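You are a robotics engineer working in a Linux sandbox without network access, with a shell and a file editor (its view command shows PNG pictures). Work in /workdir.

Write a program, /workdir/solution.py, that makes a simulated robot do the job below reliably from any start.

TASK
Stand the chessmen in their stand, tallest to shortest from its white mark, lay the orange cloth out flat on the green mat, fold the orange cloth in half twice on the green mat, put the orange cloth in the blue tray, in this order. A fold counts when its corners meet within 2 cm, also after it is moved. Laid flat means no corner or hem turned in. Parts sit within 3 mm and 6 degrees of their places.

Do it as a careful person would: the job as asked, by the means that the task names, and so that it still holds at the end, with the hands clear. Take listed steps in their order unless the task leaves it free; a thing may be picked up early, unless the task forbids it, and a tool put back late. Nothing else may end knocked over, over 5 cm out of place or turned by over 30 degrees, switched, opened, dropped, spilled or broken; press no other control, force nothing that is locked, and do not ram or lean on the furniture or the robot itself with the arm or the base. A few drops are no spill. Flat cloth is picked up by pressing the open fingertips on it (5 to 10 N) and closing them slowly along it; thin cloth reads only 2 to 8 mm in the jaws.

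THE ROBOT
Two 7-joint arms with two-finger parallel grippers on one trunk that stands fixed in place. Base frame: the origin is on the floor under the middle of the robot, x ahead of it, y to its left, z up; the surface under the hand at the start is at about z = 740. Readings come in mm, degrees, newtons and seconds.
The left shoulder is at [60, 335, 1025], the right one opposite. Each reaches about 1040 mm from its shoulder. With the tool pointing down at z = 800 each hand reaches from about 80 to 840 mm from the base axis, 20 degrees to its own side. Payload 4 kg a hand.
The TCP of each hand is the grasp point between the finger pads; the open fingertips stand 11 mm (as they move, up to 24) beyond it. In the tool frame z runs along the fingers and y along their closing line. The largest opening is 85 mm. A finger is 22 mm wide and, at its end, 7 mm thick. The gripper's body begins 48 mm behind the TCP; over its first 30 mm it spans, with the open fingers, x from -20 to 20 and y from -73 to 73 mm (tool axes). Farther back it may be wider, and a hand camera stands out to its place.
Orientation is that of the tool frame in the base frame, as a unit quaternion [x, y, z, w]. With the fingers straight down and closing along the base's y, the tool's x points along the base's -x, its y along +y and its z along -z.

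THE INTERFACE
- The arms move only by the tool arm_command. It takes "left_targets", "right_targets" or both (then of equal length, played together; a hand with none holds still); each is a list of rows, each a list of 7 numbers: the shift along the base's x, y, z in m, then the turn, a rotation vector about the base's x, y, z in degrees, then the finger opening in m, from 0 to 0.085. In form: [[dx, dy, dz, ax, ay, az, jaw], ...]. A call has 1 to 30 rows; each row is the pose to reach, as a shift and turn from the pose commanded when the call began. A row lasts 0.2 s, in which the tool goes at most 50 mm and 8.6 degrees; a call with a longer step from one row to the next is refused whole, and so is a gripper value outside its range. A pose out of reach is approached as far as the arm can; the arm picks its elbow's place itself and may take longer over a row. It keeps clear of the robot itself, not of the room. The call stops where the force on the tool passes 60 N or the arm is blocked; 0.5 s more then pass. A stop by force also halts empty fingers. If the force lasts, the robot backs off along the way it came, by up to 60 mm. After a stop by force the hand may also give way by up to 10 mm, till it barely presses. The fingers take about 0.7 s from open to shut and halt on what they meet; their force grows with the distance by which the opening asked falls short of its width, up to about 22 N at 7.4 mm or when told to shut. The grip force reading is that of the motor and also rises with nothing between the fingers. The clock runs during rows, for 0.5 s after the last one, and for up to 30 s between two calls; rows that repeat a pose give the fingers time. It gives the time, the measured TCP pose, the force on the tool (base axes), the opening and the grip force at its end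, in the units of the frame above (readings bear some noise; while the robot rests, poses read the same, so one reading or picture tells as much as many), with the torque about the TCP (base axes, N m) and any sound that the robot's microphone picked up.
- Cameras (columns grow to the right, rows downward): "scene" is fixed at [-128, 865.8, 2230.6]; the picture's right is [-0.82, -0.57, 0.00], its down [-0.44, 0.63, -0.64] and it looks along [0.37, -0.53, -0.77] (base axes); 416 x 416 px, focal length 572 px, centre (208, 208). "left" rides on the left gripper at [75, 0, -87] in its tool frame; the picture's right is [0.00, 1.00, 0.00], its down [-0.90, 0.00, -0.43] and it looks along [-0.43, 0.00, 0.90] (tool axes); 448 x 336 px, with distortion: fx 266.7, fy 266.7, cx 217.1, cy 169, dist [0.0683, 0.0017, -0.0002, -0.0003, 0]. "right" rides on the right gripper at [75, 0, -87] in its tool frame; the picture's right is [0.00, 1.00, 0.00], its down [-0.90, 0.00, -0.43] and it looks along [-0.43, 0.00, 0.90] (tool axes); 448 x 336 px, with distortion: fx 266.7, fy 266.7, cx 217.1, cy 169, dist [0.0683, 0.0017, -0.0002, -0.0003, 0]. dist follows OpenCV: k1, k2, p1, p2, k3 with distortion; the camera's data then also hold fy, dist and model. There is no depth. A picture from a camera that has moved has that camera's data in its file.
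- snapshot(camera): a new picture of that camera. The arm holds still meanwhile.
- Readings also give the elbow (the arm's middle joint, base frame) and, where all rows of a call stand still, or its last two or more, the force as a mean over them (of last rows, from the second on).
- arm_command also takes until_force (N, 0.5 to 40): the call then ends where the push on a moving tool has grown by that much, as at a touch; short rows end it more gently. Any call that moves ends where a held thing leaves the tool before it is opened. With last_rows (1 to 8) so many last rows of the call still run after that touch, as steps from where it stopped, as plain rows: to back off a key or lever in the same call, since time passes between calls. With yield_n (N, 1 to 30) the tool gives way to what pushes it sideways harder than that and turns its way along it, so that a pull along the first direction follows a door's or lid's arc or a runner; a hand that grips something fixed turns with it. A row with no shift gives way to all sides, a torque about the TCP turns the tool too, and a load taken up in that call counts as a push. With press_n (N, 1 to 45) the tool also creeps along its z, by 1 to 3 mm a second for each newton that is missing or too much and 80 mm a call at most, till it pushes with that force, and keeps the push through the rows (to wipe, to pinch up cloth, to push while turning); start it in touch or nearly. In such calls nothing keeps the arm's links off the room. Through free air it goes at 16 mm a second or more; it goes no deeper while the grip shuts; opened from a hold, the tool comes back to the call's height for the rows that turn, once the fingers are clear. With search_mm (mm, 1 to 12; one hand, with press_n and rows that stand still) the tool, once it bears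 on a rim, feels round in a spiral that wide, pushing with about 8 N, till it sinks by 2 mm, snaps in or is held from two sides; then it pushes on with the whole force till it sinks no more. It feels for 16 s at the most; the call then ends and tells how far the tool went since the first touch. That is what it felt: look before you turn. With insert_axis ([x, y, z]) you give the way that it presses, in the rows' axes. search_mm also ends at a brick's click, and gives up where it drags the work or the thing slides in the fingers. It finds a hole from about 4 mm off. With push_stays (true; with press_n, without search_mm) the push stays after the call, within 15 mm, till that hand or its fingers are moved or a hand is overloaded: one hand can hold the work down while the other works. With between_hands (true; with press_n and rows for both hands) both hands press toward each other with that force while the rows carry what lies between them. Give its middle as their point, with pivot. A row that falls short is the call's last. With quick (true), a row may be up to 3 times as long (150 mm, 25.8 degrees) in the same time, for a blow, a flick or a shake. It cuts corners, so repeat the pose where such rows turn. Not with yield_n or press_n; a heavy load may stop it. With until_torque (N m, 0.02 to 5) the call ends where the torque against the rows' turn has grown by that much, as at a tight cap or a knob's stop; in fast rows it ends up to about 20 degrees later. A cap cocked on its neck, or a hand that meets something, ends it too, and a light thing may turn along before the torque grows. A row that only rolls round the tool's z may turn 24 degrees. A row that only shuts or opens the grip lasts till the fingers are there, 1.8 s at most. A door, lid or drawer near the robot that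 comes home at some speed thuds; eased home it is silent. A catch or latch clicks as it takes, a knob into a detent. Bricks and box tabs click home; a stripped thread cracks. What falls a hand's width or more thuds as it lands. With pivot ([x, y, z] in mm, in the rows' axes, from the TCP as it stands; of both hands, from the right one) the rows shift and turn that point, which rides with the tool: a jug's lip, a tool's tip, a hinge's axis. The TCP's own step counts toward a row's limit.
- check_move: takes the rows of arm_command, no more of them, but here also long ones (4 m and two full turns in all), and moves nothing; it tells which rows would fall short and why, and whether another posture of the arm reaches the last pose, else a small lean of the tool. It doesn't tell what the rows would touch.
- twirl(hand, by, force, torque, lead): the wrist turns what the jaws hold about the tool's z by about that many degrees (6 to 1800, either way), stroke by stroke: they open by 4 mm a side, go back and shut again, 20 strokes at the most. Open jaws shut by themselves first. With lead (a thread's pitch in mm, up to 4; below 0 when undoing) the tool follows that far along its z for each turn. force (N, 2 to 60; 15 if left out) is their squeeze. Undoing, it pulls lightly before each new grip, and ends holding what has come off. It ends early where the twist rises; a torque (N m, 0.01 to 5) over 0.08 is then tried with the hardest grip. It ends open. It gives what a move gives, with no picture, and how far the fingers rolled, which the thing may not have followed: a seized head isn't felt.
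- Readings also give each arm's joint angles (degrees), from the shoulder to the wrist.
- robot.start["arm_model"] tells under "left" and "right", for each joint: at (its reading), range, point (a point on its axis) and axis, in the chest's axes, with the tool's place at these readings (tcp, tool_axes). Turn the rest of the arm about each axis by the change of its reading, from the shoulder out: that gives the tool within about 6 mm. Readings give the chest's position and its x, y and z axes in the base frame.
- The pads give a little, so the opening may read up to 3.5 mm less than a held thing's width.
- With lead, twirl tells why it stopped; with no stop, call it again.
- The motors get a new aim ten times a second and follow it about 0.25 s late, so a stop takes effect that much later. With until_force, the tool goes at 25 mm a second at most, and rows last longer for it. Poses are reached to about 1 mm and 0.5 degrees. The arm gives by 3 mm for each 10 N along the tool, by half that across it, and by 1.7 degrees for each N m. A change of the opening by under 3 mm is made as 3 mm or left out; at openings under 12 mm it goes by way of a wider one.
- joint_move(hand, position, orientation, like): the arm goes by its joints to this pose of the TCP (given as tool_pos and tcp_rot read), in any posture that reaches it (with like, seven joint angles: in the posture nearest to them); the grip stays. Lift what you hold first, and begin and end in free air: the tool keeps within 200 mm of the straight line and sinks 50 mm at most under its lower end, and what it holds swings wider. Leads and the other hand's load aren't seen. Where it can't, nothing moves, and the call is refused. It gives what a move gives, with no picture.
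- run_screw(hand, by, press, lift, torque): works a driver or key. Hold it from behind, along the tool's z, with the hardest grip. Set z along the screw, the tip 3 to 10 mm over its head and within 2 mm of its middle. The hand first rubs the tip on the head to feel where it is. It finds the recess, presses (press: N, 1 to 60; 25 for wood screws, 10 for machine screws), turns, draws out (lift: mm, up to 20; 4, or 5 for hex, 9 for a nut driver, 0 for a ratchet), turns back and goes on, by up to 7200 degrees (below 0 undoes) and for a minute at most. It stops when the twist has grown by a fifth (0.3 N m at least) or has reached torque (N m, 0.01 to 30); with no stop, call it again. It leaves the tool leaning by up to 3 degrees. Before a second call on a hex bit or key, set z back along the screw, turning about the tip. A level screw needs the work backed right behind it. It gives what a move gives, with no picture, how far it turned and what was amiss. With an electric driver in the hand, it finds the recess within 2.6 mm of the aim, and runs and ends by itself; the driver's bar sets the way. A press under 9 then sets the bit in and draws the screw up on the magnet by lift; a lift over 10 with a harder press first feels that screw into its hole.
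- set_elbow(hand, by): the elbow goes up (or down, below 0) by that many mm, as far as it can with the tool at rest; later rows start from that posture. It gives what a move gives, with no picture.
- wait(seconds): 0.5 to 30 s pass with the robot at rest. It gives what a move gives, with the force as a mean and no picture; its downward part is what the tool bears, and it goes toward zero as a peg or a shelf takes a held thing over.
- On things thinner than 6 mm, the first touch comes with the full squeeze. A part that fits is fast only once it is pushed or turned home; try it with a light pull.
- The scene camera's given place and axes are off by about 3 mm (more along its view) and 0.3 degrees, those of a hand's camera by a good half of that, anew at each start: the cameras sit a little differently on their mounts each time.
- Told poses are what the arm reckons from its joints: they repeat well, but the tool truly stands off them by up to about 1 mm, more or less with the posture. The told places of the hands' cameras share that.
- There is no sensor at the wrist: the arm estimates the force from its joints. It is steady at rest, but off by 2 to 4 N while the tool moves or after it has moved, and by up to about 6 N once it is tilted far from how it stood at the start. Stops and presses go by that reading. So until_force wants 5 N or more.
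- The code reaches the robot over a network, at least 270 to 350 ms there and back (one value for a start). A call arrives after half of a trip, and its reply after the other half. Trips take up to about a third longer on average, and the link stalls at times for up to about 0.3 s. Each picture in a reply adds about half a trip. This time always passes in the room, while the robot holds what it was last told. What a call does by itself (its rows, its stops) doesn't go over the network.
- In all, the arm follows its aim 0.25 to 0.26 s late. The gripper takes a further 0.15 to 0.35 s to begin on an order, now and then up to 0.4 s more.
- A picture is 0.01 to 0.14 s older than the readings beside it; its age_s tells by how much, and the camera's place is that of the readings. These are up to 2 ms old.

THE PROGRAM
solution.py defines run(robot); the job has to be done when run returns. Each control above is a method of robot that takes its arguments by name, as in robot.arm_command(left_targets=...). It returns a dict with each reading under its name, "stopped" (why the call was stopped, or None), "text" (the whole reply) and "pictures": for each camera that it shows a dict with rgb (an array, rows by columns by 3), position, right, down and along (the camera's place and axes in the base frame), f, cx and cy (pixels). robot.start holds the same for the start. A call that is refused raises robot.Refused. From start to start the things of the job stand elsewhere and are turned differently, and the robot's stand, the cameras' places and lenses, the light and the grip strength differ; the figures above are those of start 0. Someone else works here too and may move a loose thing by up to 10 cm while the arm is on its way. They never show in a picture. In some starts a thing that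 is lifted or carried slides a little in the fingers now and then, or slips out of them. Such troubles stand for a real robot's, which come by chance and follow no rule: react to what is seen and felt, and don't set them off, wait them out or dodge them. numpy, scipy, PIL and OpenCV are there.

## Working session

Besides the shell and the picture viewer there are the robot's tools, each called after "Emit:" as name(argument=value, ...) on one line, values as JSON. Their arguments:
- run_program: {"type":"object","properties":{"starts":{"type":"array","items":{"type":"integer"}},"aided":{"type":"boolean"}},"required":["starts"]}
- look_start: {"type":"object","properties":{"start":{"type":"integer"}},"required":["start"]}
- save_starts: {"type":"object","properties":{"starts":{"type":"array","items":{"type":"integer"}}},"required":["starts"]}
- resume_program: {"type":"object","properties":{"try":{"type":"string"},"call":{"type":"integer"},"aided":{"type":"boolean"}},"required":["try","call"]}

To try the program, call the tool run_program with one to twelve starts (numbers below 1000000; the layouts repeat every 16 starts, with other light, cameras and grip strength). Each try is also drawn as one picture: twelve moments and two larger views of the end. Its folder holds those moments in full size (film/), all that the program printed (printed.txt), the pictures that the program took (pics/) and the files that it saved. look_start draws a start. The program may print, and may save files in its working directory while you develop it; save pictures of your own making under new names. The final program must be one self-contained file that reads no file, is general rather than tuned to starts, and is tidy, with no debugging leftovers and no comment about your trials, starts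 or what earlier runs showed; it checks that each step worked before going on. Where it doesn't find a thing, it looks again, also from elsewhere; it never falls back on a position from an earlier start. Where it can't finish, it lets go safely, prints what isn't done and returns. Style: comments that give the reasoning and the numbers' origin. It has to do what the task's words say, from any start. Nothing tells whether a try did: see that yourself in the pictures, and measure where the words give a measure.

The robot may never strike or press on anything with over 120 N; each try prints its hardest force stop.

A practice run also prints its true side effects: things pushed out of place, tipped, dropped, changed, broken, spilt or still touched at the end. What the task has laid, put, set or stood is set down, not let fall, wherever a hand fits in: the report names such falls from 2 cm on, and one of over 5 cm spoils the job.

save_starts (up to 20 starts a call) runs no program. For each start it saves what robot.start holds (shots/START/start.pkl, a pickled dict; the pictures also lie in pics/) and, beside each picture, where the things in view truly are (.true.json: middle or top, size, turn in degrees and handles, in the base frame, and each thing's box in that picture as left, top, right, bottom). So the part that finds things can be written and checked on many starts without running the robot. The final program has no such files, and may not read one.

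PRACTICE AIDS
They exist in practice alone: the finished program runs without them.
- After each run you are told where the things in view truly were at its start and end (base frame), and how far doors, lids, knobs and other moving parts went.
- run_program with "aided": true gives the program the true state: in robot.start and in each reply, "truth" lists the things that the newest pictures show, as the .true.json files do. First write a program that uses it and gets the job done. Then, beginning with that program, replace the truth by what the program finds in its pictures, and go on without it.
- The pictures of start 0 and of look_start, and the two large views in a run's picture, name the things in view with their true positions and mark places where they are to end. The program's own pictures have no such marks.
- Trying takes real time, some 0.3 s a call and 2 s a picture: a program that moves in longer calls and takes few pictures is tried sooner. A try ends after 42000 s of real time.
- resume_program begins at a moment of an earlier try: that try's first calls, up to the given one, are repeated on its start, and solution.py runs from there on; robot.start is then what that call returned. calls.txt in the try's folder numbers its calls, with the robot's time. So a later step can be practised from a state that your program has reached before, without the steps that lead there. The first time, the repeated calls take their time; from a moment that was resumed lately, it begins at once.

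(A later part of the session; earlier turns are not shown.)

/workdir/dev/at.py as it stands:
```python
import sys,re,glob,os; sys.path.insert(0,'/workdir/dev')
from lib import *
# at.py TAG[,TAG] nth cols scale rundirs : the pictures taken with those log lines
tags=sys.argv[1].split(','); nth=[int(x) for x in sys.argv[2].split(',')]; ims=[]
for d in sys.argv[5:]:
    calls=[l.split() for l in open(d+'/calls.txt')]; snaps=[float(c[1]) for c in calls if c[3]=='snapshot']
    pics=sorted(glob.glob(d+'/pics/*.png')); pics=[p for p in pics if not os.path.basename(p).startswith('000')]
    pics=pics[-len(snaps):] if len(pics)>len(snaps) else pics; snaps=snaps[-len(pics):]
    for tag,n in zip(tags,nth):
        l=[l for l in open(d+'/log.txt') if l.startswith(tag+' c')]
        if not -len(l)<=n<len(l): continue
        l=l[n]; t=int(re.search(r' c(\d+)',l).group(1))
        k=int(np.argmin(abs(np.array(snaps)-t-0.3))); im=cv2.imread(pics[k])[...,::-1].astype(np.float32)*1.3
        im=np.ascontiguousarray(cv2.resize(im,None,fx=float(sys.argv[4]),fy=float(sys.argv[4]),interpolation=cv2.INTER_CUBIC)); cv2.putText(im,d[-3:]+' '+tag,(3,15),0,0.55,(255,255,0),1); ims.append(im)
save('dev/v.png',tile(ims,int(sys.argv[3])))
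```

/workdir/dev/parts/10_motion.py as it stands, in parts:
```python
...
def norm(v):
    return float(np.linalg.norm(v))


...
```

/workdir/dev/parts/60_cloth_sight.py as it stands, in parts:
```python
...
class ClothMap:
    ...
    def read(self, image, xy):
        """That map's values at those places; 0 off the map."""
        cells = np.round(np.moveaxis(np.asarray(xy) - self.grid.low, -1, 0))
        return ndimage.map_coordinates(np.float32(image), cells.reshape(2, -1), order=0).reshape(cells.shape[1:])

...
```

```bash
cd /workdir; cat > dev/seq.sh <<'E'
#!/bin/bash
for d in "$@"; do echo -n "== ${d#runs/} "; grep "^OUTLINE\|^FOLD FAILED\|^LOOK AGAIN\|^lay\|^kite\|^slide\|^FLAT\|^MISSED\|^CHESS\|^END\|^REFUSED\|^IN TRAY" $d/log.txt | awk '/^OUTLINE/{printf "o%s ",$2; next} /^lay/{printf "lay%d ",$3; next} /^kite/{printf "K "; next} /^slide/{printf "s"; next} /^FLAT/{printf "FLAT%d ",$2; next} /^MISSED/{printf "miss "; next} {printf "[%s] ",substr($0,1,75)}'; echo; done
E
bash dev/seq.sh runs/129_*; python3 dev/ph.py runs/129_* | sed 's/B[0-9.]*\//B/' | cut -c1-200
```

```text
== 129_start144 o0.30 [LOOK AGAIN the cloth isn't where it was] o0.30 [LOOK AGAIN the cloth isn't where it was] o0.30 [LOOK AGAIN the cloth isn't where it was] o0.30 K [LOOK AGAIN the cloth isn't all on the mat] o0.85 lay173 o0.99 sssso1.00 FLAT349 [IN TRAY [-83.9 -76.1] [73.6 87.1] 4.27] 
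== 129_start145 o0.28 K o0.47 lay198 o0.90 lay209 o0.98 sssso0.99 FLAT279 [IN TRAY [-76.6 -86.2] [76.1 72.2] 2.74] 
== 129_start146 o0.30 K o0.47 K o0.61 lay187 o0.97 sssso0.99 FLAT342 [IN TRAY [-76.1 -78. ] [76.8 80. ] 2.38] 
== 129_start147 o0.35 [LOOK AGAIN stopped in row 10 (right hand): the held thing left the tool; th] o0.29 K o0.61 lay199 o0.95 sssso0.99 FLAT281 [IN TRAY [-77.8 -75.6] [76.3 78.7] 1.72] 
== 129_start150 o0.31 K [LOOK AGAIN the cloth isn't all on the mat] o0.78 lay199 o0.97 sssso0.98 FLAT259 [FOLD FAILED stopped in row 3 (right hand): the held thing left the tool; th] o0.25 sK o0.59 miss lay230 o0.68 lay164 o0.84 lay154 [LOOK AGAIN stopped in row 4 (left hand): the force on the tool passed its l] o0.59 lay204 o0.96 sssso0.99 FLAT898 
== 129_start151 o0.33 K miss K o0.43 K o0.50 lay200 o0.97 sssso0.98 FLAT372 [IN TRAY [-73.6 -84.1] [76.8 71.2] -2.15] 
== 129_start153 o0.28 K K o0.30 K o0.37 sK o0.37 lay239 o0.94 sssso0.99 lay203 o0.78 lay216 o0.85 lay192 o0.88 lay199 o0.97 sssso1.00 FLAT738 [FOLD FAILED the cloth doesn't lie neatly folded 978.80] o0.28 K miss 
== 129_start154 o0.34 K o0.55 lay201 o0.88 lay200 o0.98 sssso0.99 FLAT278 [IN TRAY [-73.5 -82.2] [91.4 83.9] -7.74] 
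== 129_start156 o0.30 K o0.53 K o0.29 lay206 o0.38 lay213 o0.76 lay202 o0.98 sssso0.99 FLAT398 [IN TRAY [-83.1 -81.5] [75.8 81.6] 4.86] 
== 129_start157 o0.24 K K o0.31 sK [LOOK AGAIN there is no room beside the right hand] o0.20 sK o0.60 lay195 o0.90 lay203 o0.95 sssso0.97 FLAT527 [FOLD FAILED there is no room for the hand 527.70] o0.96 sssso0.97 FLAT626 [FOLD FAILED there is no room for the hand 626.90] o0.97 sssso0.97 FLAT722 [FOLD FAILED there is no room for the hand 722.10] o0.97 sssso0.97 FLAT822 [FOLD FAILED there is no room for the hand 822.10] o0.97 sssso0.98 FLAT920 [FOLD FAILED there is no room for the hand 920.30] o0.97 sssso0.98 FLAT1016 [FOLD FAILED there is no room for the hand 1016.40] o0.97 ssss
== 129_start158 o0.33 K miss o0.55 lay200 o0.79 lay197 o0.87 lay201 o0.85 lay199 o0.98 sssso0.99 FLAT390 [IN TRAY [-80.8 -81.2] [77.6 78.4] 4.29] 
== 129_start159 o0.27 K o0.72 K o0.27 sK [LOOK AGAIN the cloth isn't in the fingers] o0.28 K o0.29 sK o0.59 lay187 o0.94 sssso0.98 FLAT607 [FOLD FAILED the cloth doesn't lie neatly folded 796.00] o0.27 s[LOOK AGAIN stopped in row 13 (right hand): the held thing left the tool; th] o0.21 sK [LOOK AGAIN stopped in row 17 (right hand): the held thing left the tool; th] o0.19 sK 
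129_start144 
  odd1 | g32,16,15 H4.0 dy-1+0 | C4.4 | R5.7 dy-8+0 | UP dz 16 0 0 8 | D 2,-4 2,-6 | G 1,-5 1,-6 t13 | B3.1 1,-3 1,-8 | S 2,-4 3,-8 | D3 2,-4 3,-6 | G3 2,-3 3,-6 t16
129_start145 
  odd1 | g28,15,14 H2.4 dy-3-1 | C4.0 | R4.8 dy-9-2 | UP dz 16 -1 1 10 | D -3,-10 3,-6 | G -3,-10 3,-7 t10 | B6.1 -3,-10 3,-7 | S -1,-9 4,-6 | D3 1,-6 3,-6 | G3 1,-6 3,-6 t16
129_start146 
  odd1 | g30,15,14 H2.0 dy-1+3 | C4.3 | R5.2 dy-6+1 | UP dz 10 -1 1 8 | D -1,-5 -3,-6 | G -1,-7 -3,-7 t16 | B3.2 -1,-5 -3,-7 | S 0,-5 -2,-8 | D3 0,-6 -1,-7 | G3 0,-5 -1,-7 t19
129_start147 
  odd1 | g29,15,15 H2.3 dy-4+0 | C2.8 | R5.3 dy-2-1 | UP dz 7 0 0 6 | D 8,1 -5,-8 | G 7,0 -5,-8 t14 | B4.4 7,1 -5,-9 | S 7,1 -3,-8 | D3 6,0 -5,-5 | G3 5,-1 -5,-6 t17
129_start150 
  odd0 | g27,15,15 H2.4 dy+2-2 | C2.8 | R4.8 dy+0-3 | UP dz 4 0 -0 6 | D 0,-5 -1,-5 | G 0,-4 -1,-5 t13 | B5.6 0,-4 -1,-5 | 
  odd0 | g26,15,14 H2.0 dy+5-2 | C3.2 | R6.0 dy+1-1 | UP dz 2 0 0 10 | D 0,-2 1,-2 | G 0,-2 1,-3 t11 | B3.2 1,0 1,-5 | S 1,-1 1,-6 | D3 1,-1 -1,-5 | G3 1,-1 -1,-5 t19
129_start151 
  odd0 | g26,16,12,13 H1.9 dy-4+1 | C5.5 | R4.8 dy-1-2 | UP dz 5 0 0 6 | D 0,-4 -2,-6 | G 0,-4 -2,-6 t14 | B5.9 0,-4 -2,-7 | S 0,-4 -2,-6 | D3 -1,-4 -2,-4 | G3 -2,-5 -2,-4 t13
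129_start153 
  odd1 | g28,13,14 H2.0 dy-3+2 | C2.4 | R4.4 dy-6+2 | UP dz 14 -2 2 4 | D 13,-7 -3,-6 | G 13,-7 -3,-5 t18 | B5.6 13,-8 -2,-4 | S 10,-12 -5,3 | D3 11,-18 -8,11 | G3 11,-17 -8,10 t22
129_start154 
  odd0 | g27,14,14 H2.0 dy+3-4 | C5.6 | R4.8 dy+0+0 | UP dz 5 1 -1 6 | D -3,-4 1,-1 | G -3,-4 1,-1 t17 | B3.2 -1,0 1,-3 | S 0,1 1,-4 | D3 -1,0 -1,-2 | G3 -1,0 -1,-2 t18
129_start156 
  odd1 | g28,15,15 H2.0 dy-4+3 | C4.8 | R4.8 dy-6-2 | UP dz 14 0 -0 12 | D 3,-5 0,-6 | G 2,-7 0,-6 t16 | B4.8 2,-4 1,-9 | S 2,-5 2,-10 | D3 0,-6 0,-8 | G3 0,-7 1,-8 t18
129_start157 
  odd0 | 
  odd0 | 
  odd0 | 
  odd0 | 
  odd0 | 
  odd0
129_start158 
  odd1 | g26,14,14 H2.5 dy+0+1 | C3.2 | R4.5 dy+0-2 | UP dz 10 2 -2 14 | D 4,0 1,-6 | G 3,-1 1,-7 t14 | B3.5 3,0 1,-6 | S 3,0 1,-7 | D3 2,1 0,-6 | G3 2,0 0,-6 t17
129_start159 
  odd1 | g30,18,17,16,16 H2.3 dy-10+10 | C2.9 | R4.9 dy-17-13 | UP dz 37 0 0 17 | D -10,-22 -5,-20 | G -10,-22 -5,-21 t21
```

```bash
cd /workdir && grep -B12 "^FOLD FAILED" runs/129_start150/log.txt | cut -c1-250; echo; grep -B16 "force on the tool passed" runs/129_start150/log.txt | cut -c1-220 | head -24; echo; grep -B3 "^FOLD FAILED" runs/129_start157/log.txt | head -4| cut -c1-200; echo; grep -A22 "^FLAT" runs/129_start159/log.txt | grep "^JUDGE\|LET GO\|^MAP" | cut -c1-220; grep "^GAPS\|^PINCHED\|^ASTR" runs/129_start159/log.txt | cut -c1-200
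```

```text
plain [153.1 151.9] 0.95 0
tray [558.5 -391.5] -19.40
plan right [541.8 -92.1] 0.00
  go t434 r [542 -96 868] y-183 l30 F [-2.9 -0.3 -0.6] w38.0
  go t436 r [542 -97 779] y-183 l30 F [-1.8 -1.1 1.1] w38.0
  press t438 r [542 -96 777] y-183 l30 F [-1.8 -0.4 0. ] w38.0
bite [541.8 -92.1] 745.00 55.00
  go t440 r [542 -82 777] y-183 l30 F [-1.3 -1.4 0.8] w38.0
  go t442 r [543 -80 780] y-183 l55 F [-3. -2.9 0.3] w38.0
PINCHED3 c449 22.00 5.60 [[[475 62 751] [478 67 749] [471 65 747] [473 61 745]] top 768.00 max 7.81 pairs 5.83 [[2 1 6] [5 6 4] [-2 4 2] [0 0 0]]]
  go t451 r [544 -73 810] y-184 l46 F [-2.4 -0.4 -0.1] w0.0
 > stopped in row 3 (right hand): the held thing left the tool; the commanded pose is now the measured one
FOLD FAILED stopped in row 3 (right hand): the held thing left the tool; the commanded pose is now the measured one 450.90

 hem [[507. -172. ] [708.7 -176. ]] 298.87 286.00
 hem [[708.7 -176. ] [507. -172. ]] 298.87 15.18
 hem [[473.9 57.7] [465. -124.6]] 231.79 173.63
 hem [[759. 52. ] [754. -127.4]] 228.50 115.45
  go t703 l [501 -137 866] y176 l4 F [1.5 1.5 0.5] w50.0 r [709 -161 860] y2 l4 F [-2.1 0.4 -0.5] w50.8
 > left hand out of reach, approached as far as the arm can: row 19 (row 19: the arm would meet the other arm; short by 21.0 mm and 5.0 degrees)
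  go t705 l [506 -157 769] y180 l4 F [1. 0.9 -0.6] w50.0 r [710 -161 768] y3 l4 F [-1.9 -0.4 0.7] w50.8
  press t706 l [506 -157 766] y180 l4 F [0.6 2.1 7.1] w50.8 r [709 -160 766] y3 l4 F [-2.1 0.2 8.8] w51.2
  pinch t714 l [508 -156 770] y180 l4 F [1.9 3.3 7.3] w4.8 r [710 -158 770] y3 l4 F [-0.1 2.6 6.7] w6.0
  lifted t716 l [506 -157 792] y180 l4 F [1.1 0.6 -1.2] w2.4 r [709 -161 791] y3 l4 F [-0.5 -0.5 -2.7] w2.4
  go t718 l [507 -157 830] y179 l4 F [1.3 0. -0.5] w2.4 r [708 -160 860] y-1 l4 F [-0.6 0.1 -1.1] w2.4
 > left hand out of reach, approached as far as the arm can: row 2 (row 2: the arm would meet the other arm; short by 29.0 mm and 0.0 degrees)
  taut t727 l [483 -98 889] y156 l3 F [-0.6 3.3 -2.6] w2.4 r [633 -156 916] y-25 l4 F [0. -2. 2.8] w2.4
lay True 154.69 [47.4 47.2] -0.09
  go t734 l [694 42 769] y91 l1 F [3.7 1.9 0.3] w2.4 r [702 -107 793] y-89 l5 F [-1.6 -0.4 1.1] w2.4
 > stops so far: 1, the hardest at 64 N
 > stopped in row 4 (left hand): the force on the tool passed its limit at 64 N (the readings are from after the stop) (hand on the other arm); the commanded pose is now the measured one
LOOK AGAIN stopped in row 4 (left hand): the force on the tool passed its limit at 64 N (the readings are from after the stop) (hand on the other arm); the commanded pose is now the measured one

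OUTLINE 0.97 [[291.2 284.5 295.7 290.3] [0.2 1.8 4.3 4.3] 0 -7.00]
FLAT 527.70
plan left [470.6 28.7] inf
FOLD FAILED there is no room for the hand 527.70

LET GO c647 22.30 22.00 [[[452 -283 750] [452 -279 745] [455 14 745] [455 7 751]] top 755.00 max 297.02 pairs 7.00]
MAP 19 scan t677 open 0.49 [[[454 -285] 0.99 F e3] [[454 5] 0.99 F e2]] | [[[452 -283 750] [452 -279 745] [455 14 745] [455 7 751]] 755.00 0.51]
JUDGE [6.33 4.05] [147. 295.] 0.00 [[[452 -283 750] [452 -279 745] [455 14 745] [455 7 751]] top 755.00 max 297.02 pairs 7.00]
GAPS [30. 30. 30.5 30.5] [426.3 -137. ] 745.42
GAPS [17.5 17.5 18. 18. ] [439. -136.5] 745.01
GAPS [16.2 16.2 17. 17.2] [444.7 -136.5] 745.19
GAPS [15.2 15. 16.5 16.8] [449.4 -135.6] 744.98
GAPS [15. 14.5 16.2 16.8] [452.8 -135.2] 746.32
PINCHED H c712 2.30 85.30 [[[448 -267 748] [447 -257 745] [448 -8 745] [451 -18 752]] top 766.00 max 259.00 pairs 10.44]
PINCHED C c733 2.30 2.90 [[[480 -266 749] [475 -260 745] [463 -8 745] [465 -17 752]] top 782.00 max 258.56 pairs 9.22]
ASTRIDE c739 70.50 2.90 [[[480 -266 749] [475 -260 745] [463 -8 745] [465 -17 752]] top 782.00 max 258.56 pairs 9.22]
PINCHED B c753 4.90 2.90 [[[467 -247 751] [475 -260 745] [463 -8 745] [463 -25 751]] top 784.00 max 252.29 pairs 17.00]
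```

```bash
cd /workdir && python3 dev/at.py "PINCHED H,ASTRIDE,PINCHED B,UP,DOWN" 0,0,0,1,1 5 0.6 runs/129_start159 runs/129_start153 runs/129_start144 runs/129_start156 runs/129_start154
```

```text
(no output)
```

View /workdir/dev/v.png

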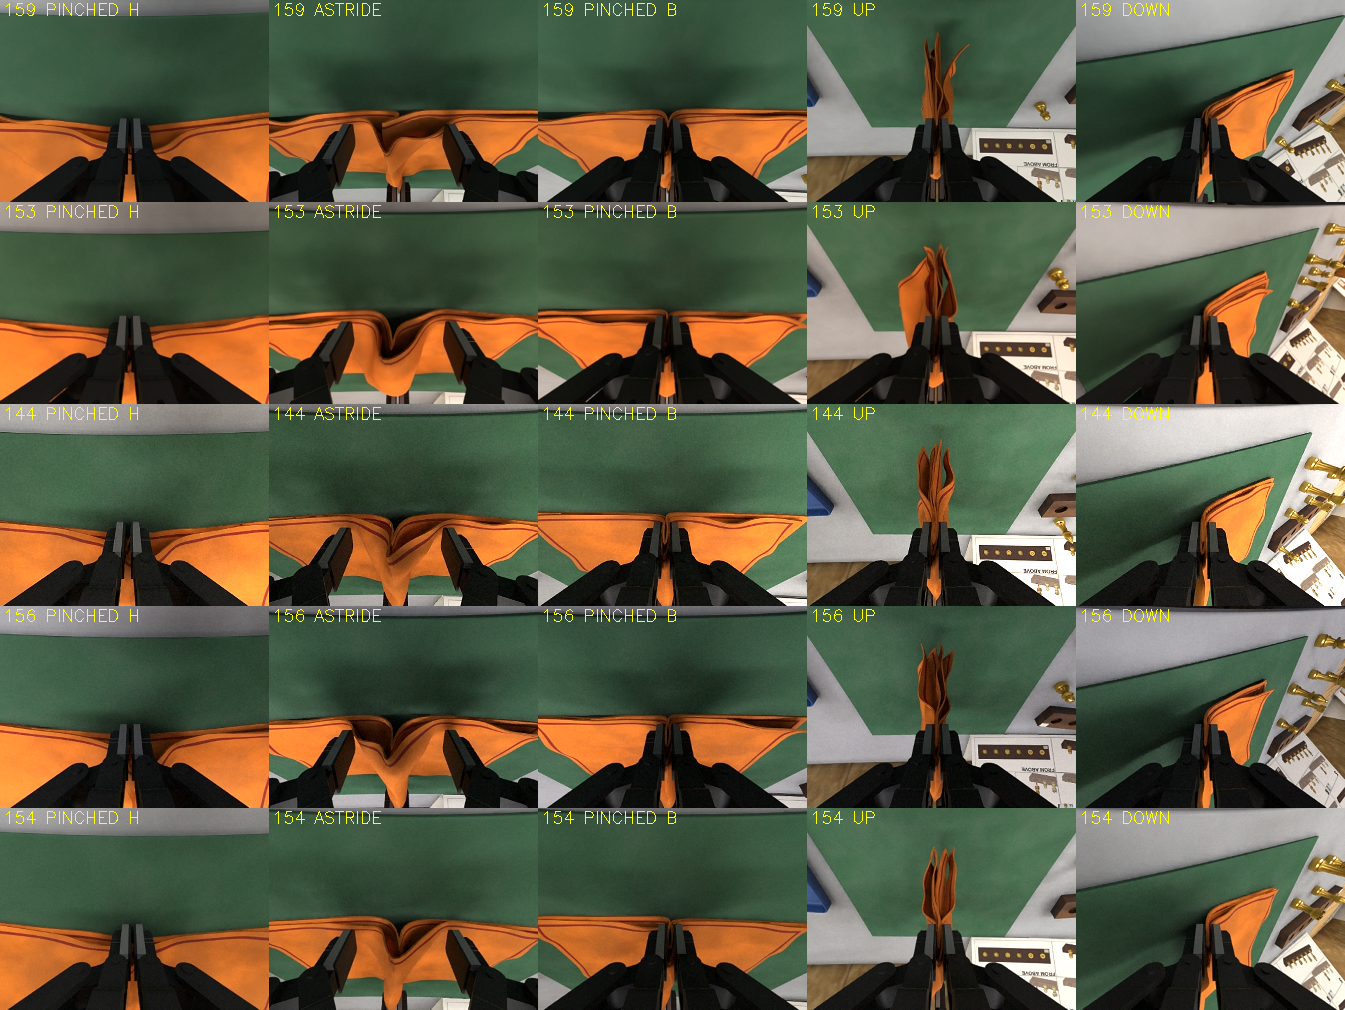

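```bash
cd /workdir && cat > dev/cross.py <<'E'
import sys,re,glob,numpy as np
S={'l':np.array([60,335.]),'r':np.array([60,-335.])}; rows=[]
for f in sorted(glob.glob('runs/1[0-9][0-9]_*/log.txt')+glob.glob('runs/0[89][0-9]_*/log.txt')):
    L=open(f).read().split('\n')
    for i,l in enumerate(L):
        m=re.match(r'\s+(press) t\d+ l \[\s*(-?\d+) +(-?\d+) .* r \[\s*(-?\d+) +(-?\d+) ',l)
        if not m: continue
        a,b=np.array(m.groups()[1:3],float),np.array(m.groups()[3:5],float); d=[]
        for p,q,s,sg in((a,b,S['r'],1),(b,a,S['l'],-1)):
            u=(q-s)/np.linalg.norm(q-s); v=p-s; d.append((sg*(u[0]*v[1]-u[1]*v[0]),np.linalg.norm(q-s)-u@v))
        k=int(np.argmin([x[0] if x[1]>0 else 999 for x in d])); note=[x for x in L[i-3:i+9] if 'other arm' in x]
        rows.append((d[k][0],d[k][1],'lr'[k],np.linalg.norm(a-b),f[5:-8],a,b,len(note)))
for r in sorted(rows,key=lambda r:r[0] if r[1]>0 else 999)[:26]: print('side %.0f behind %.0f %s span %.0f'%r[:4],*r[4:])
print(len(rows),[(r[4],round(r[0]),round(r[1]),round(r[3])) for r in rows if r[-1]])
E
python3 dev/cross.py; grep -h "^bite" runs/129_*/log.txt | awk '{printf "%s/%s ",$(NF-1),$NF}'; echo; grep -h "^ *>" runs/129_*/log.txt runs/125_*/log.txt | sed 's/row [0-9]*/row/g; s/[0-9.]* mm and [0-9.]* deg/N/' | cut -c1-130 | sort | uniq -c | sort -rn | head -20
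```

```text
side 17 behind 194 l span 195 116_start113 [ 494. -265.] [ 689. -258.] 1
side 17 behind 221 l span 222 086_start77 [ 350. -255.] [ 570. -225.] 0
side 19 behind 80 l span 82 093_start58 [ 539. -118.] [ 620. -105.] 1
side 31 behind 83 l span 89 097_start58 [ 527. -109.] [ 616. -106.] 0
side 32 behind 201 l span 203 125_start143 [ 475. -256.] [ 678. -266.] 1
side 33 behind 102 l span 107 095_start58 [ 522. -114.] [ 629. -107.] 1
side 37 behind 249 l span 251 116_start113 [ 414. -261.] [ 665. -272.] 0
side 38 behind 197 l span 201 125_start138 [ 507. -216.] [ 708. -219.] 1
side 47 behind 197 l span 203 129_start157 [ 363. -215.] [ 566. -216.] 0
side 52 behind 235 l span 241 086_start68 [ 393. -178.] [ 633. -159.] 0
side 53 behind 205 l span 212 116_start124 [ 452. -168.] [ 664. -162.] 0
side 53 behind 192 r span 199 129_start153 [579. 170.] [380. 178.] 0
side 53 behind 194 r span 201 125_start131 [564. 194.] [363. 195.] 0
side 53 behind 240 l span 246 092_start93 [ 333. -216.] [ 579. -213.] 0
side 54 behind 240 l span 246 116_start120 [ 393. -153.] [ 637. -119.] 0
side 54 behind 195 r span 202 125_start131 [562. 196.] [360. 196.] 0
side 56 behind 195 l span 203 129_start150 [ 506. -157.] [ 709. -160.] 2
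side 56 behind 191 r span 199 125_start131 [562. 191.] [363. 190.] 0
side 63 behind 238 r span 246 086_start67 [583. 207.] [337. 202.] 0
side 64 behind 190 r span 200 125_start131 [557. 193.] [357. 184.] 0
side 64 behind 193 r span 204 125_start137 [614. 199.] [411. 183.] 0
side 65 behind 191 r span 202 129_start153 [610. 160.] [408. 156.] 0
side 65 behind 186 r span 197 125_start131 [566. 189.] [369. 178.] 0
side 66 behind 204 l span 214 116_start116 [ 421. -163.] [ 635. -170.] 0
side 66 behind 194 r span 205 125_start131 [556. 191.] [351. 182.] 0
side 66 behind 206 l span 216 125_start141 [ 397. -202.] [ 612. -227.] 0
333 [('093_start58', 19, 80, 82), ('095_start58', 33, 102, 107), ('116_start113', 17, 194, 195), ('125_start138', 38, 197, 201), ('125_start143', 32, 201, 203), ('129_start150', 90, 206, 225), ('129_start150', 56, 195, 203)]
743.46/55.00 744.34/55.00 744.04/55.00 743.73/45.00 745.00/55.00 744.13/55.00 744.25/55.00 743.21/50.00 743.22/55.00 743.24/55.00 744.74/55.00 
     81  > stops so far: 5, the hardest at 64 N
     21  > stopped in row (right hand): the held thing left the tool; the commanded pose is now the measured one
     14  > left hand out of reach, approached as far as the arm can: row (row: joint 4 at its end (1 is at the shoulder); short by Nrees)
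      7  > stopped in row (left hand): the held thing left the tool; the commanded pose is now the measured one
      6  > left hand out of reach, approached as far as the arm can: row (row: the arm would meet the other arm; short by Nrees)
      1  > stops so far: 1, the hardest at 64 N
      1  > stopped in row (left hand): the force on the tool passed its limit at 64 N (the readings are from after the stop) (hand on the 
```

```bash
cd /workdir && python3 dev/at.py "LET GO,PINCHED3,STAGE3,DOWN3,LET GO3" 1,0,0,0,0 5 0.6 runs/129_start153 runs/129_start154 runs/129_start144 runs/129_start147
```

```text
(no output)
```

View /workdir/dev/v.png

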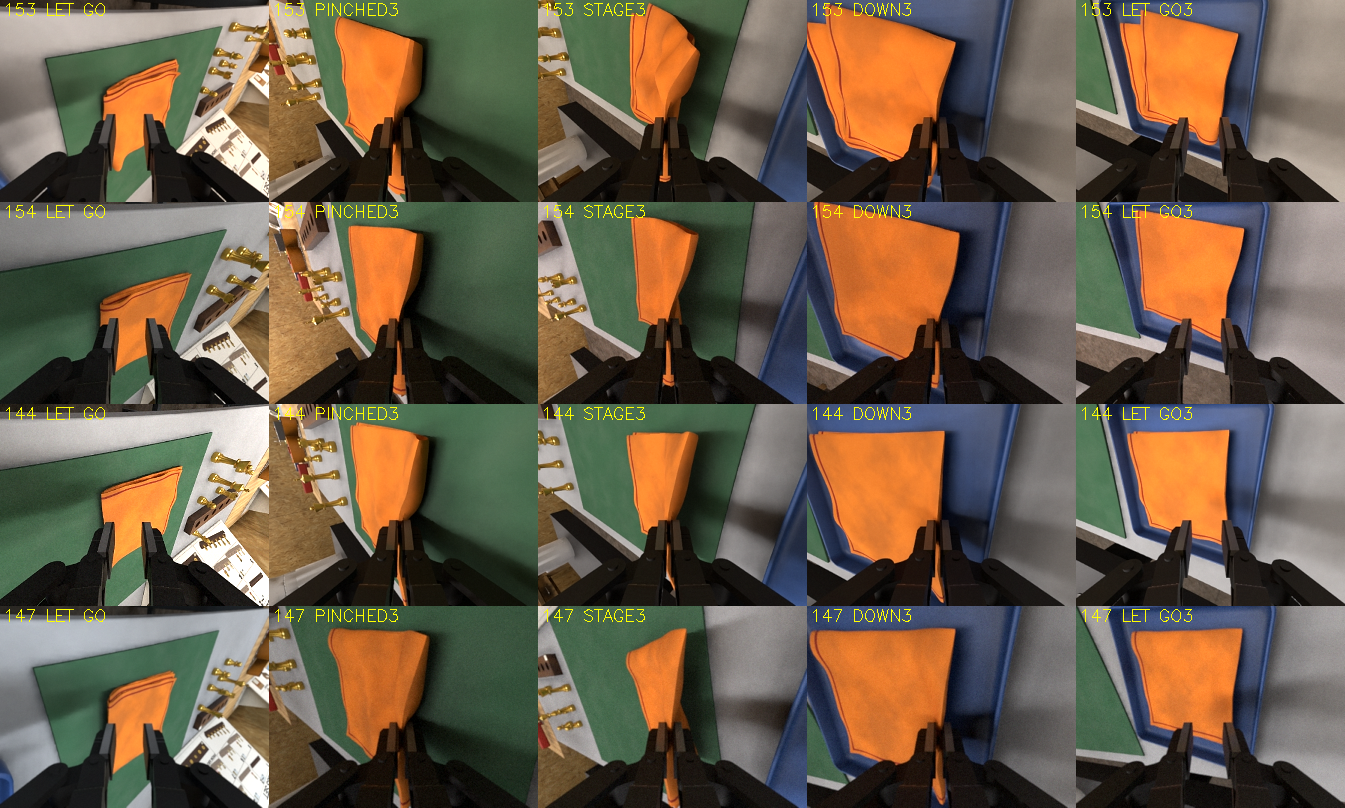

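```bash
cd /workdir && ls dev/parts && wc -l dev/parts/*.py && cat dev/mk.sh && cat dev/parts/10_motion.py
```

```text
10_motion.py
20_camera.py
25_room.py
30_chess_sight.py
40_station.py
50_chess.py
60_cloth_sight.py
70_cloth_moves.py
80_spread.py
85_fold.py
90_run.py
base0.py
dbg.py
dbg2.py
e.py
e1.py
e10.py
e11.py
e11lib.py
e11r.py
e12r.py
e13r.py
e14lib.py
e14r.py
e15.py
e16.py
e17.py
e18.py
e2.py
e3.py
e4.py
e5.py
e6.py
e6a.py
e7.py
e8.py
e9.py
e9lib.py
e9r.py
e9x.py
e9y.py
e_single.py
exp1.py
r2.py
r3.py
r4.py
r5.py
r6.py
run.py
   208 dev/parts/10_motion.py
   180 dev/parts/20_camera.py
    75 dev/parts/25_room.py
   281 dev/parts/30_chess_sight.py
    82 dev/parts/40_station.py
   330 dev/parts/50_chess.py
   239 dev/parts/60_cloth_sight.py
   246 dev/parts/70_cloth_moves.py
   199 dev/parts/80_spread.py
   251 dev/parts/85_fold.py
    52 dev/parts/90_run.py
   166 dev/parts/base0.py
    16 dev/parts/dbg.py
    68 dev/parts/dbg2.py
    42 dev/parts/e.py
    21 dev/parts/e1.py
    13 dev/parts/e10.py
   183 dev/parts/e11.py
   139 dev/parts/e11lib.py
     6 dev/parts/e11r.py
    53 dev/parts/e12r.py
    64 dev/parts/e13r.py
    38 dev/parts/e14lib.py
     6 dev/parts/e14r.py
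    43 dev/parts/e15.py
    20 dev/parts/e16.py
    15 dev/parts/e17.py
    28 dev/parts/e18.py
    14 dev/parts/e2.py
    28 dev/parts/e3.py
    20 dev/parts/e4.py
     5 dev/parts/e5.py
     4 dev/parts/e6.py
    32 dev/parts/e6a.py
    16 dev/parts/e7.py
    14 dev/parts/e8.py
   196 dev/parts/e9.py
   131 dev/parts/e9lib.py
    65 dev/parts/e9r.py
    51 dev/parts/e9x.py
    63 dev/parts/e9y.py
    36 dev/parts/e_single.py
     8 dev/parts/exp1.py
     6 dev/parts/r2.py
    13 dev/parts/r3.py
     6 dev/parts/r4.py
    11 dev/parts/r5.py
     6 dev/parts/r6.py
     6 dev/parts/run.py
  3795 total
#!/bin/bash
cd /workdir/dev/parts; cat [0-9][0-9]_*.py dbg2.py ${1:-run.py} > /workdir/solution.py; python3 -c "import ast;ast.parse(open('/workdir/solution.py').read())"
import math

import cv2
import numpy as np
from scipy import ndimage, optimize
from scipy.spatial.transform import Rotation

HANDS = ("left", "right")
SIDE = {"left": 1, "right": -1}             # sign of y on a hand's own side
OTHER = {"left": "right", "right": "left"}

# ---- The robot, from its description (mm, degrees, newtons)
SHOULDER = {"left": np.array([60.0, 335.0, 1025.0]), "right": np.array([60.0, -335.0, 1025.0])}
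UPPER_ARM, FOREARM, WRIST_TO_TCP = 420.0, 315.0, 310.0      # lengths in the arm model
NEAREST, REACH = 258.0, 726.0               # shoulder to wrist, a little short of the elbow's two ends
CAMERA_AT = np.array([75.0, 0.0, -87.0])    # a hand's camera in its tool frame
CAMERA_AXES = np.array([[0.0, 1.0, 0.0], [-0.903, 0.0, -0.43], [-0.43, 0.0, 0.903]]).T    # its right, down, along
DOWN = np.diag([-1.0, 1.0, -1.0])           # fingers down, camera toward the robot: yaw 0
OPEN = 85.0
TABLE = 740.0
WORK_AREA = ((200.0, -640.0), (960.0, 620.0))               # what the hands reach of the table


class GiveUp(Exception):
    """A step can't be finished; the text says what isn't done."""


def unit(v):
    v = np.asarray(v, float)
    return v / max(np.linalg.norm(v), 1e-9)


def norm(v):
    return float(np.linalg.norm(v))


def heading(v):
    return math.degrees(math.atan2(v[1], v[0]))


def toward(degrees):
    return np.array([math.cos(math.radians(degrees)), math.sin(math.radians(degrees))])


def across(v):
    """v turned a quarter to the left."""
    return np.array([-v[1], v[0]])


def wrap(degrees, period=360.0):
    return (degrees + period / 2) % period - period / 2


def tip_length(jaw):
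    """How far the fingertips stand beyond the TCP: they swing on an arc from 11 mm (open) to 24."""
    return 24.0 - 60.0 + math.sqrt(60.0 ** 2 - (jaw / 2 - 5.0) ** 2)


class Pose:
    """A hand's place, yaw (not wrapped), lean (the way the wrist leans, in degrees) and opening."""

    def __init__(self, p, yaw, lean=(0.0, 0.0), jaw=OPEN):
        self.p, self.yaw = np.array(p, float), float(yaw)
        self.lean, self.jaw = np.array(lean, float), float(jaw)

    def but(self, p=None, yaw=None, lean=None, jaw=None, by=(0.0, 0.0, 0.0)):
        return Pose((self.p if p is None else np.array(p, float)) + by, self.yaw if yaw is None else yaw,
                    self.lean if lean is None else lean, self.jaw if jaw is None else jaw)

    @property
    def axes(self):
        tip = Rotation.from_rotvec([-self.lean[1], self.lean[0], 0.0], degrees=True)
        return (tip * Rotation.from_euler("z", self.yaw, degrees=True)).as_matrix() @ DOWN

    @property
    def wrist(self):
        return self.p - self.axes[:, 2] * WRIST_TO_TCP

    @property
    def tips(self):
        """The point between the fingertips, at the height of their lowest edge (a finger is 22 mm wide)."""
        axes = self.axes
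        drop = 11.0 * abs(axes[2, 0]) + self.jaw / 2 * abs(axes[2, 1])
        return self.p + axes[:, 2] * tip_length(self.jaw) - [0.0, 0.0, drop]

    def with_tips(self, xy, z):
        return self.but(by=np.array([xy[0], xy[1], z]) - self.tips)


def yaw_range(hand, xy):
    """The last joint is at its end when the camera points back along the forearm: keep 12 degrees off that.
    The elbow stands outward, which turns the forearm inward by 10 degrees or more."""
    forearm = heading(np.asarray(xy[:2]) - SHOULDER[hand][:2]) - 10.0 * SIDE[hand]
    return (forearm + 12.0, forearm + 320.0) if hand == "left" else (forearm - 320.0, forearm - 12.0)


def yaws_closing_along(hand, xy, line):
    """The one or two yaws within the last joint's range at which the fingers close along that line."""
    low, high = yaw_range(hand, xy)
    first = low + (heading(line) - 90.0 - low) % 180.0
    return [yaw for yaw in (first, first + 180.0) if yaw <= high]


def strain(hand, pose):
    """Above 0 where a pose is out of reach (mm), or bends the wrist too far back (5 to the degree)."""
    arm = pose.wrist - SHOULDER[hand]
    length = norm(arm)
    cosine = (length ** 2 + FOREARM ** 2 - UPPER_ARM ** 2) / (2 * length * FOREARM)
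    # The forearm lies below the line to the wrist by up to that angle; by half of it with the elbow outward.
    rise = math.asin(arm[2] / length) - 0.5 * math.acos(np.clip(cosine, -1.0, 1.0))
    forearm = np.append(unit(arm[:2]) * math.cos(rise), math.sin(rise))
    bend = math.degrees(math.acos(np.clip(forearm @ pose.axes[:, 2], -1.0, 1.0)))
    return max(length - REACH, NEAREST - length, 5.0 * (bend - 110.0))


def in_reach(hand, pose, line=None, most=60):
    """The pose, leaned toward the shoulder (or away, if too near) as the reach needs; the fingertips keep their place.
    With a line, it leans only along that."""
    way = unit((SHOULDER[hand] - pose.p)[:2]) * (1.0 if norm(pose.wrist - SHOULDER[hand]) > NEAREST else -1.0)
    if line is not None:
        way = line if line @ way > 0 else -line
    tips, tried = pose.tips, []
    for angle in range(0, most + 1):
        leaned = pose.but(lean=pose.lean + way * angle).with_tips(tips[:2], tips[2])
        if strain(hand, leaned) <= 0:
            return leaned
        tried.append(leaned)
    return min(tried, key=lambda leaned: strain(hand, leaned))


class Arms:
    """Moves the hands along waypoints and keeps the newest readings."""

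    def __init__(self, robot):
        self.robot = robot
        self.read = dict(robot.start)
        self.jaw = {hand: OPEN if self.width(hand) > 80 else self.width(hand) for hand in HANDS}

    def note(self, reply):
        self.read.update(reply)
        return reply["stopped"]

    def width(self, hand):
        return self.read[hand + "_width"]

    def force(self, hand):
        return np.array(self.read[hand + "_wrist_force"])

    def pose(self, hand):
        axes = Rotation.from_quat(self.read[hand + "_tcp_rot"]).as_matrix()
        up = -axes[:, 2]
        lean = unit(up[:2]) * math.degrees(math.acos(np.clip(up[2], -1.0, 1.0)))
        level = Pose((0, 0, 0), 0.0, lean).axes.T @ axes
        yaw = -heading(level[:2, 0])
        # The last joint reads 180 where the camera points back along the forearm: that unwraps the yaw.
        forearm = heading(np.array(self.read[hand + "_tool_pos"]) - self.read[hand + "_elbow"])
        rough = forearm + SIDE[hand] * (180.0 - self.read[hand + "_joint angles"][6])
        return Pose(self.read[hand + "_tool_pos"], rough + wrap(yaw - rough), lean, self.jaw[hand])

    def spaced(self, ways, step, turn):
        """{hand: [poses]} from where the hands are through those waypoints, at most step mm and turn degrees apart."""
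        poses = {hand: [self.pose(hand)] for hand in ways}
        for goals in zip(*ways.values()):
            pairs = [(poses[hand][-1], goal) for hand, goal in zip(ways, goals)]
            count = max(math.ceil(max(norm(b.p - a.p) / step, 1e-6,
                                      math.hypot(b.yaw - a.yaw, norm(b.lean - a.lean)) / turn)) for a, b in pairs)
            for hand, (a, b) in zip(ways, pairs):
                poses[hand] += [Pose(a.p + (b.p - a.p) * f, a.yaw + (b.yaw - a.yaw) * f,
                                     a.lean + (b.lean - a.lean) * f, b.jaw) for f in np.arange(1, count + 1) / count]
        return poses

    def follow(self, ways, step=45.0, rest=0, **options):
        """Plays {hand: [waypoints]} together, and rests for some rows. Gives why it was stopped, or None."""
        poses = self.spaced({hand: way + way[-1:] * rest for hand, way in ways.items()}, step, 7.5)
        # 22 rows turn by less than half a turn, so that a row's rotation vector is never ambiguous.
        for first in range(1, len(next(iter(poses.values()))), 22):
            # A hand that has fallen short in the call before gets extra rows.
            stopped = self.play(self.spaced({hand: way[first:first + 22] for hand, way in poses.items()}, 49.0, 8.0),
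                                **options)
            if stopped:
                return stopped
        return None

    def play(self, ways, **options):
        """One call, a row to each pose after the first, which stands for the pose that is commanded now."""
        return self.command({hand: [[*pose.p - way[0].p,
                                     *Rotation.from_matrix(pose.axes @ way[0].axes.T).as_rotvec(degrees=True), pose.jaw]
                                    for pose in way[1:]] for hand, way in ways.items()}, **options)

    def move(self, hand, *way, **options):
        return self.follow({hand: list(way)}, **options)

    def shift(self, steps, **options):
        """Plain rows {hand: [(dx, dy, dz, opening)]} in mm from the commanded pose, which keeps a push up."""
        return self.command({hand: [[x, y, z, 0.0, 0.0, 0.0, jaw] for x, y, z, jaw in way]
                             for hand, way in steps.items()}, **options)

    def command(self, rows, **options):
        """Sends {hand: rows in mm and degrees}. A refusal counts as a stop."""
        targets = {hand + "_targets": (np.array(way) / (1000, 1000, 1000, 1, 1, 1, 1000)).tolist()
                   for hand, way in rows.items()}
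        try:
            reply = self.robot.arm_command(**targets, **options)
        except self.robot.Refused as error:
            LOG("REFUSED", error)
            return str(error)
        self.jaw.update({hand: way[-1][-1] for hand, way in rows.items()})
        return self.note(reply)
```

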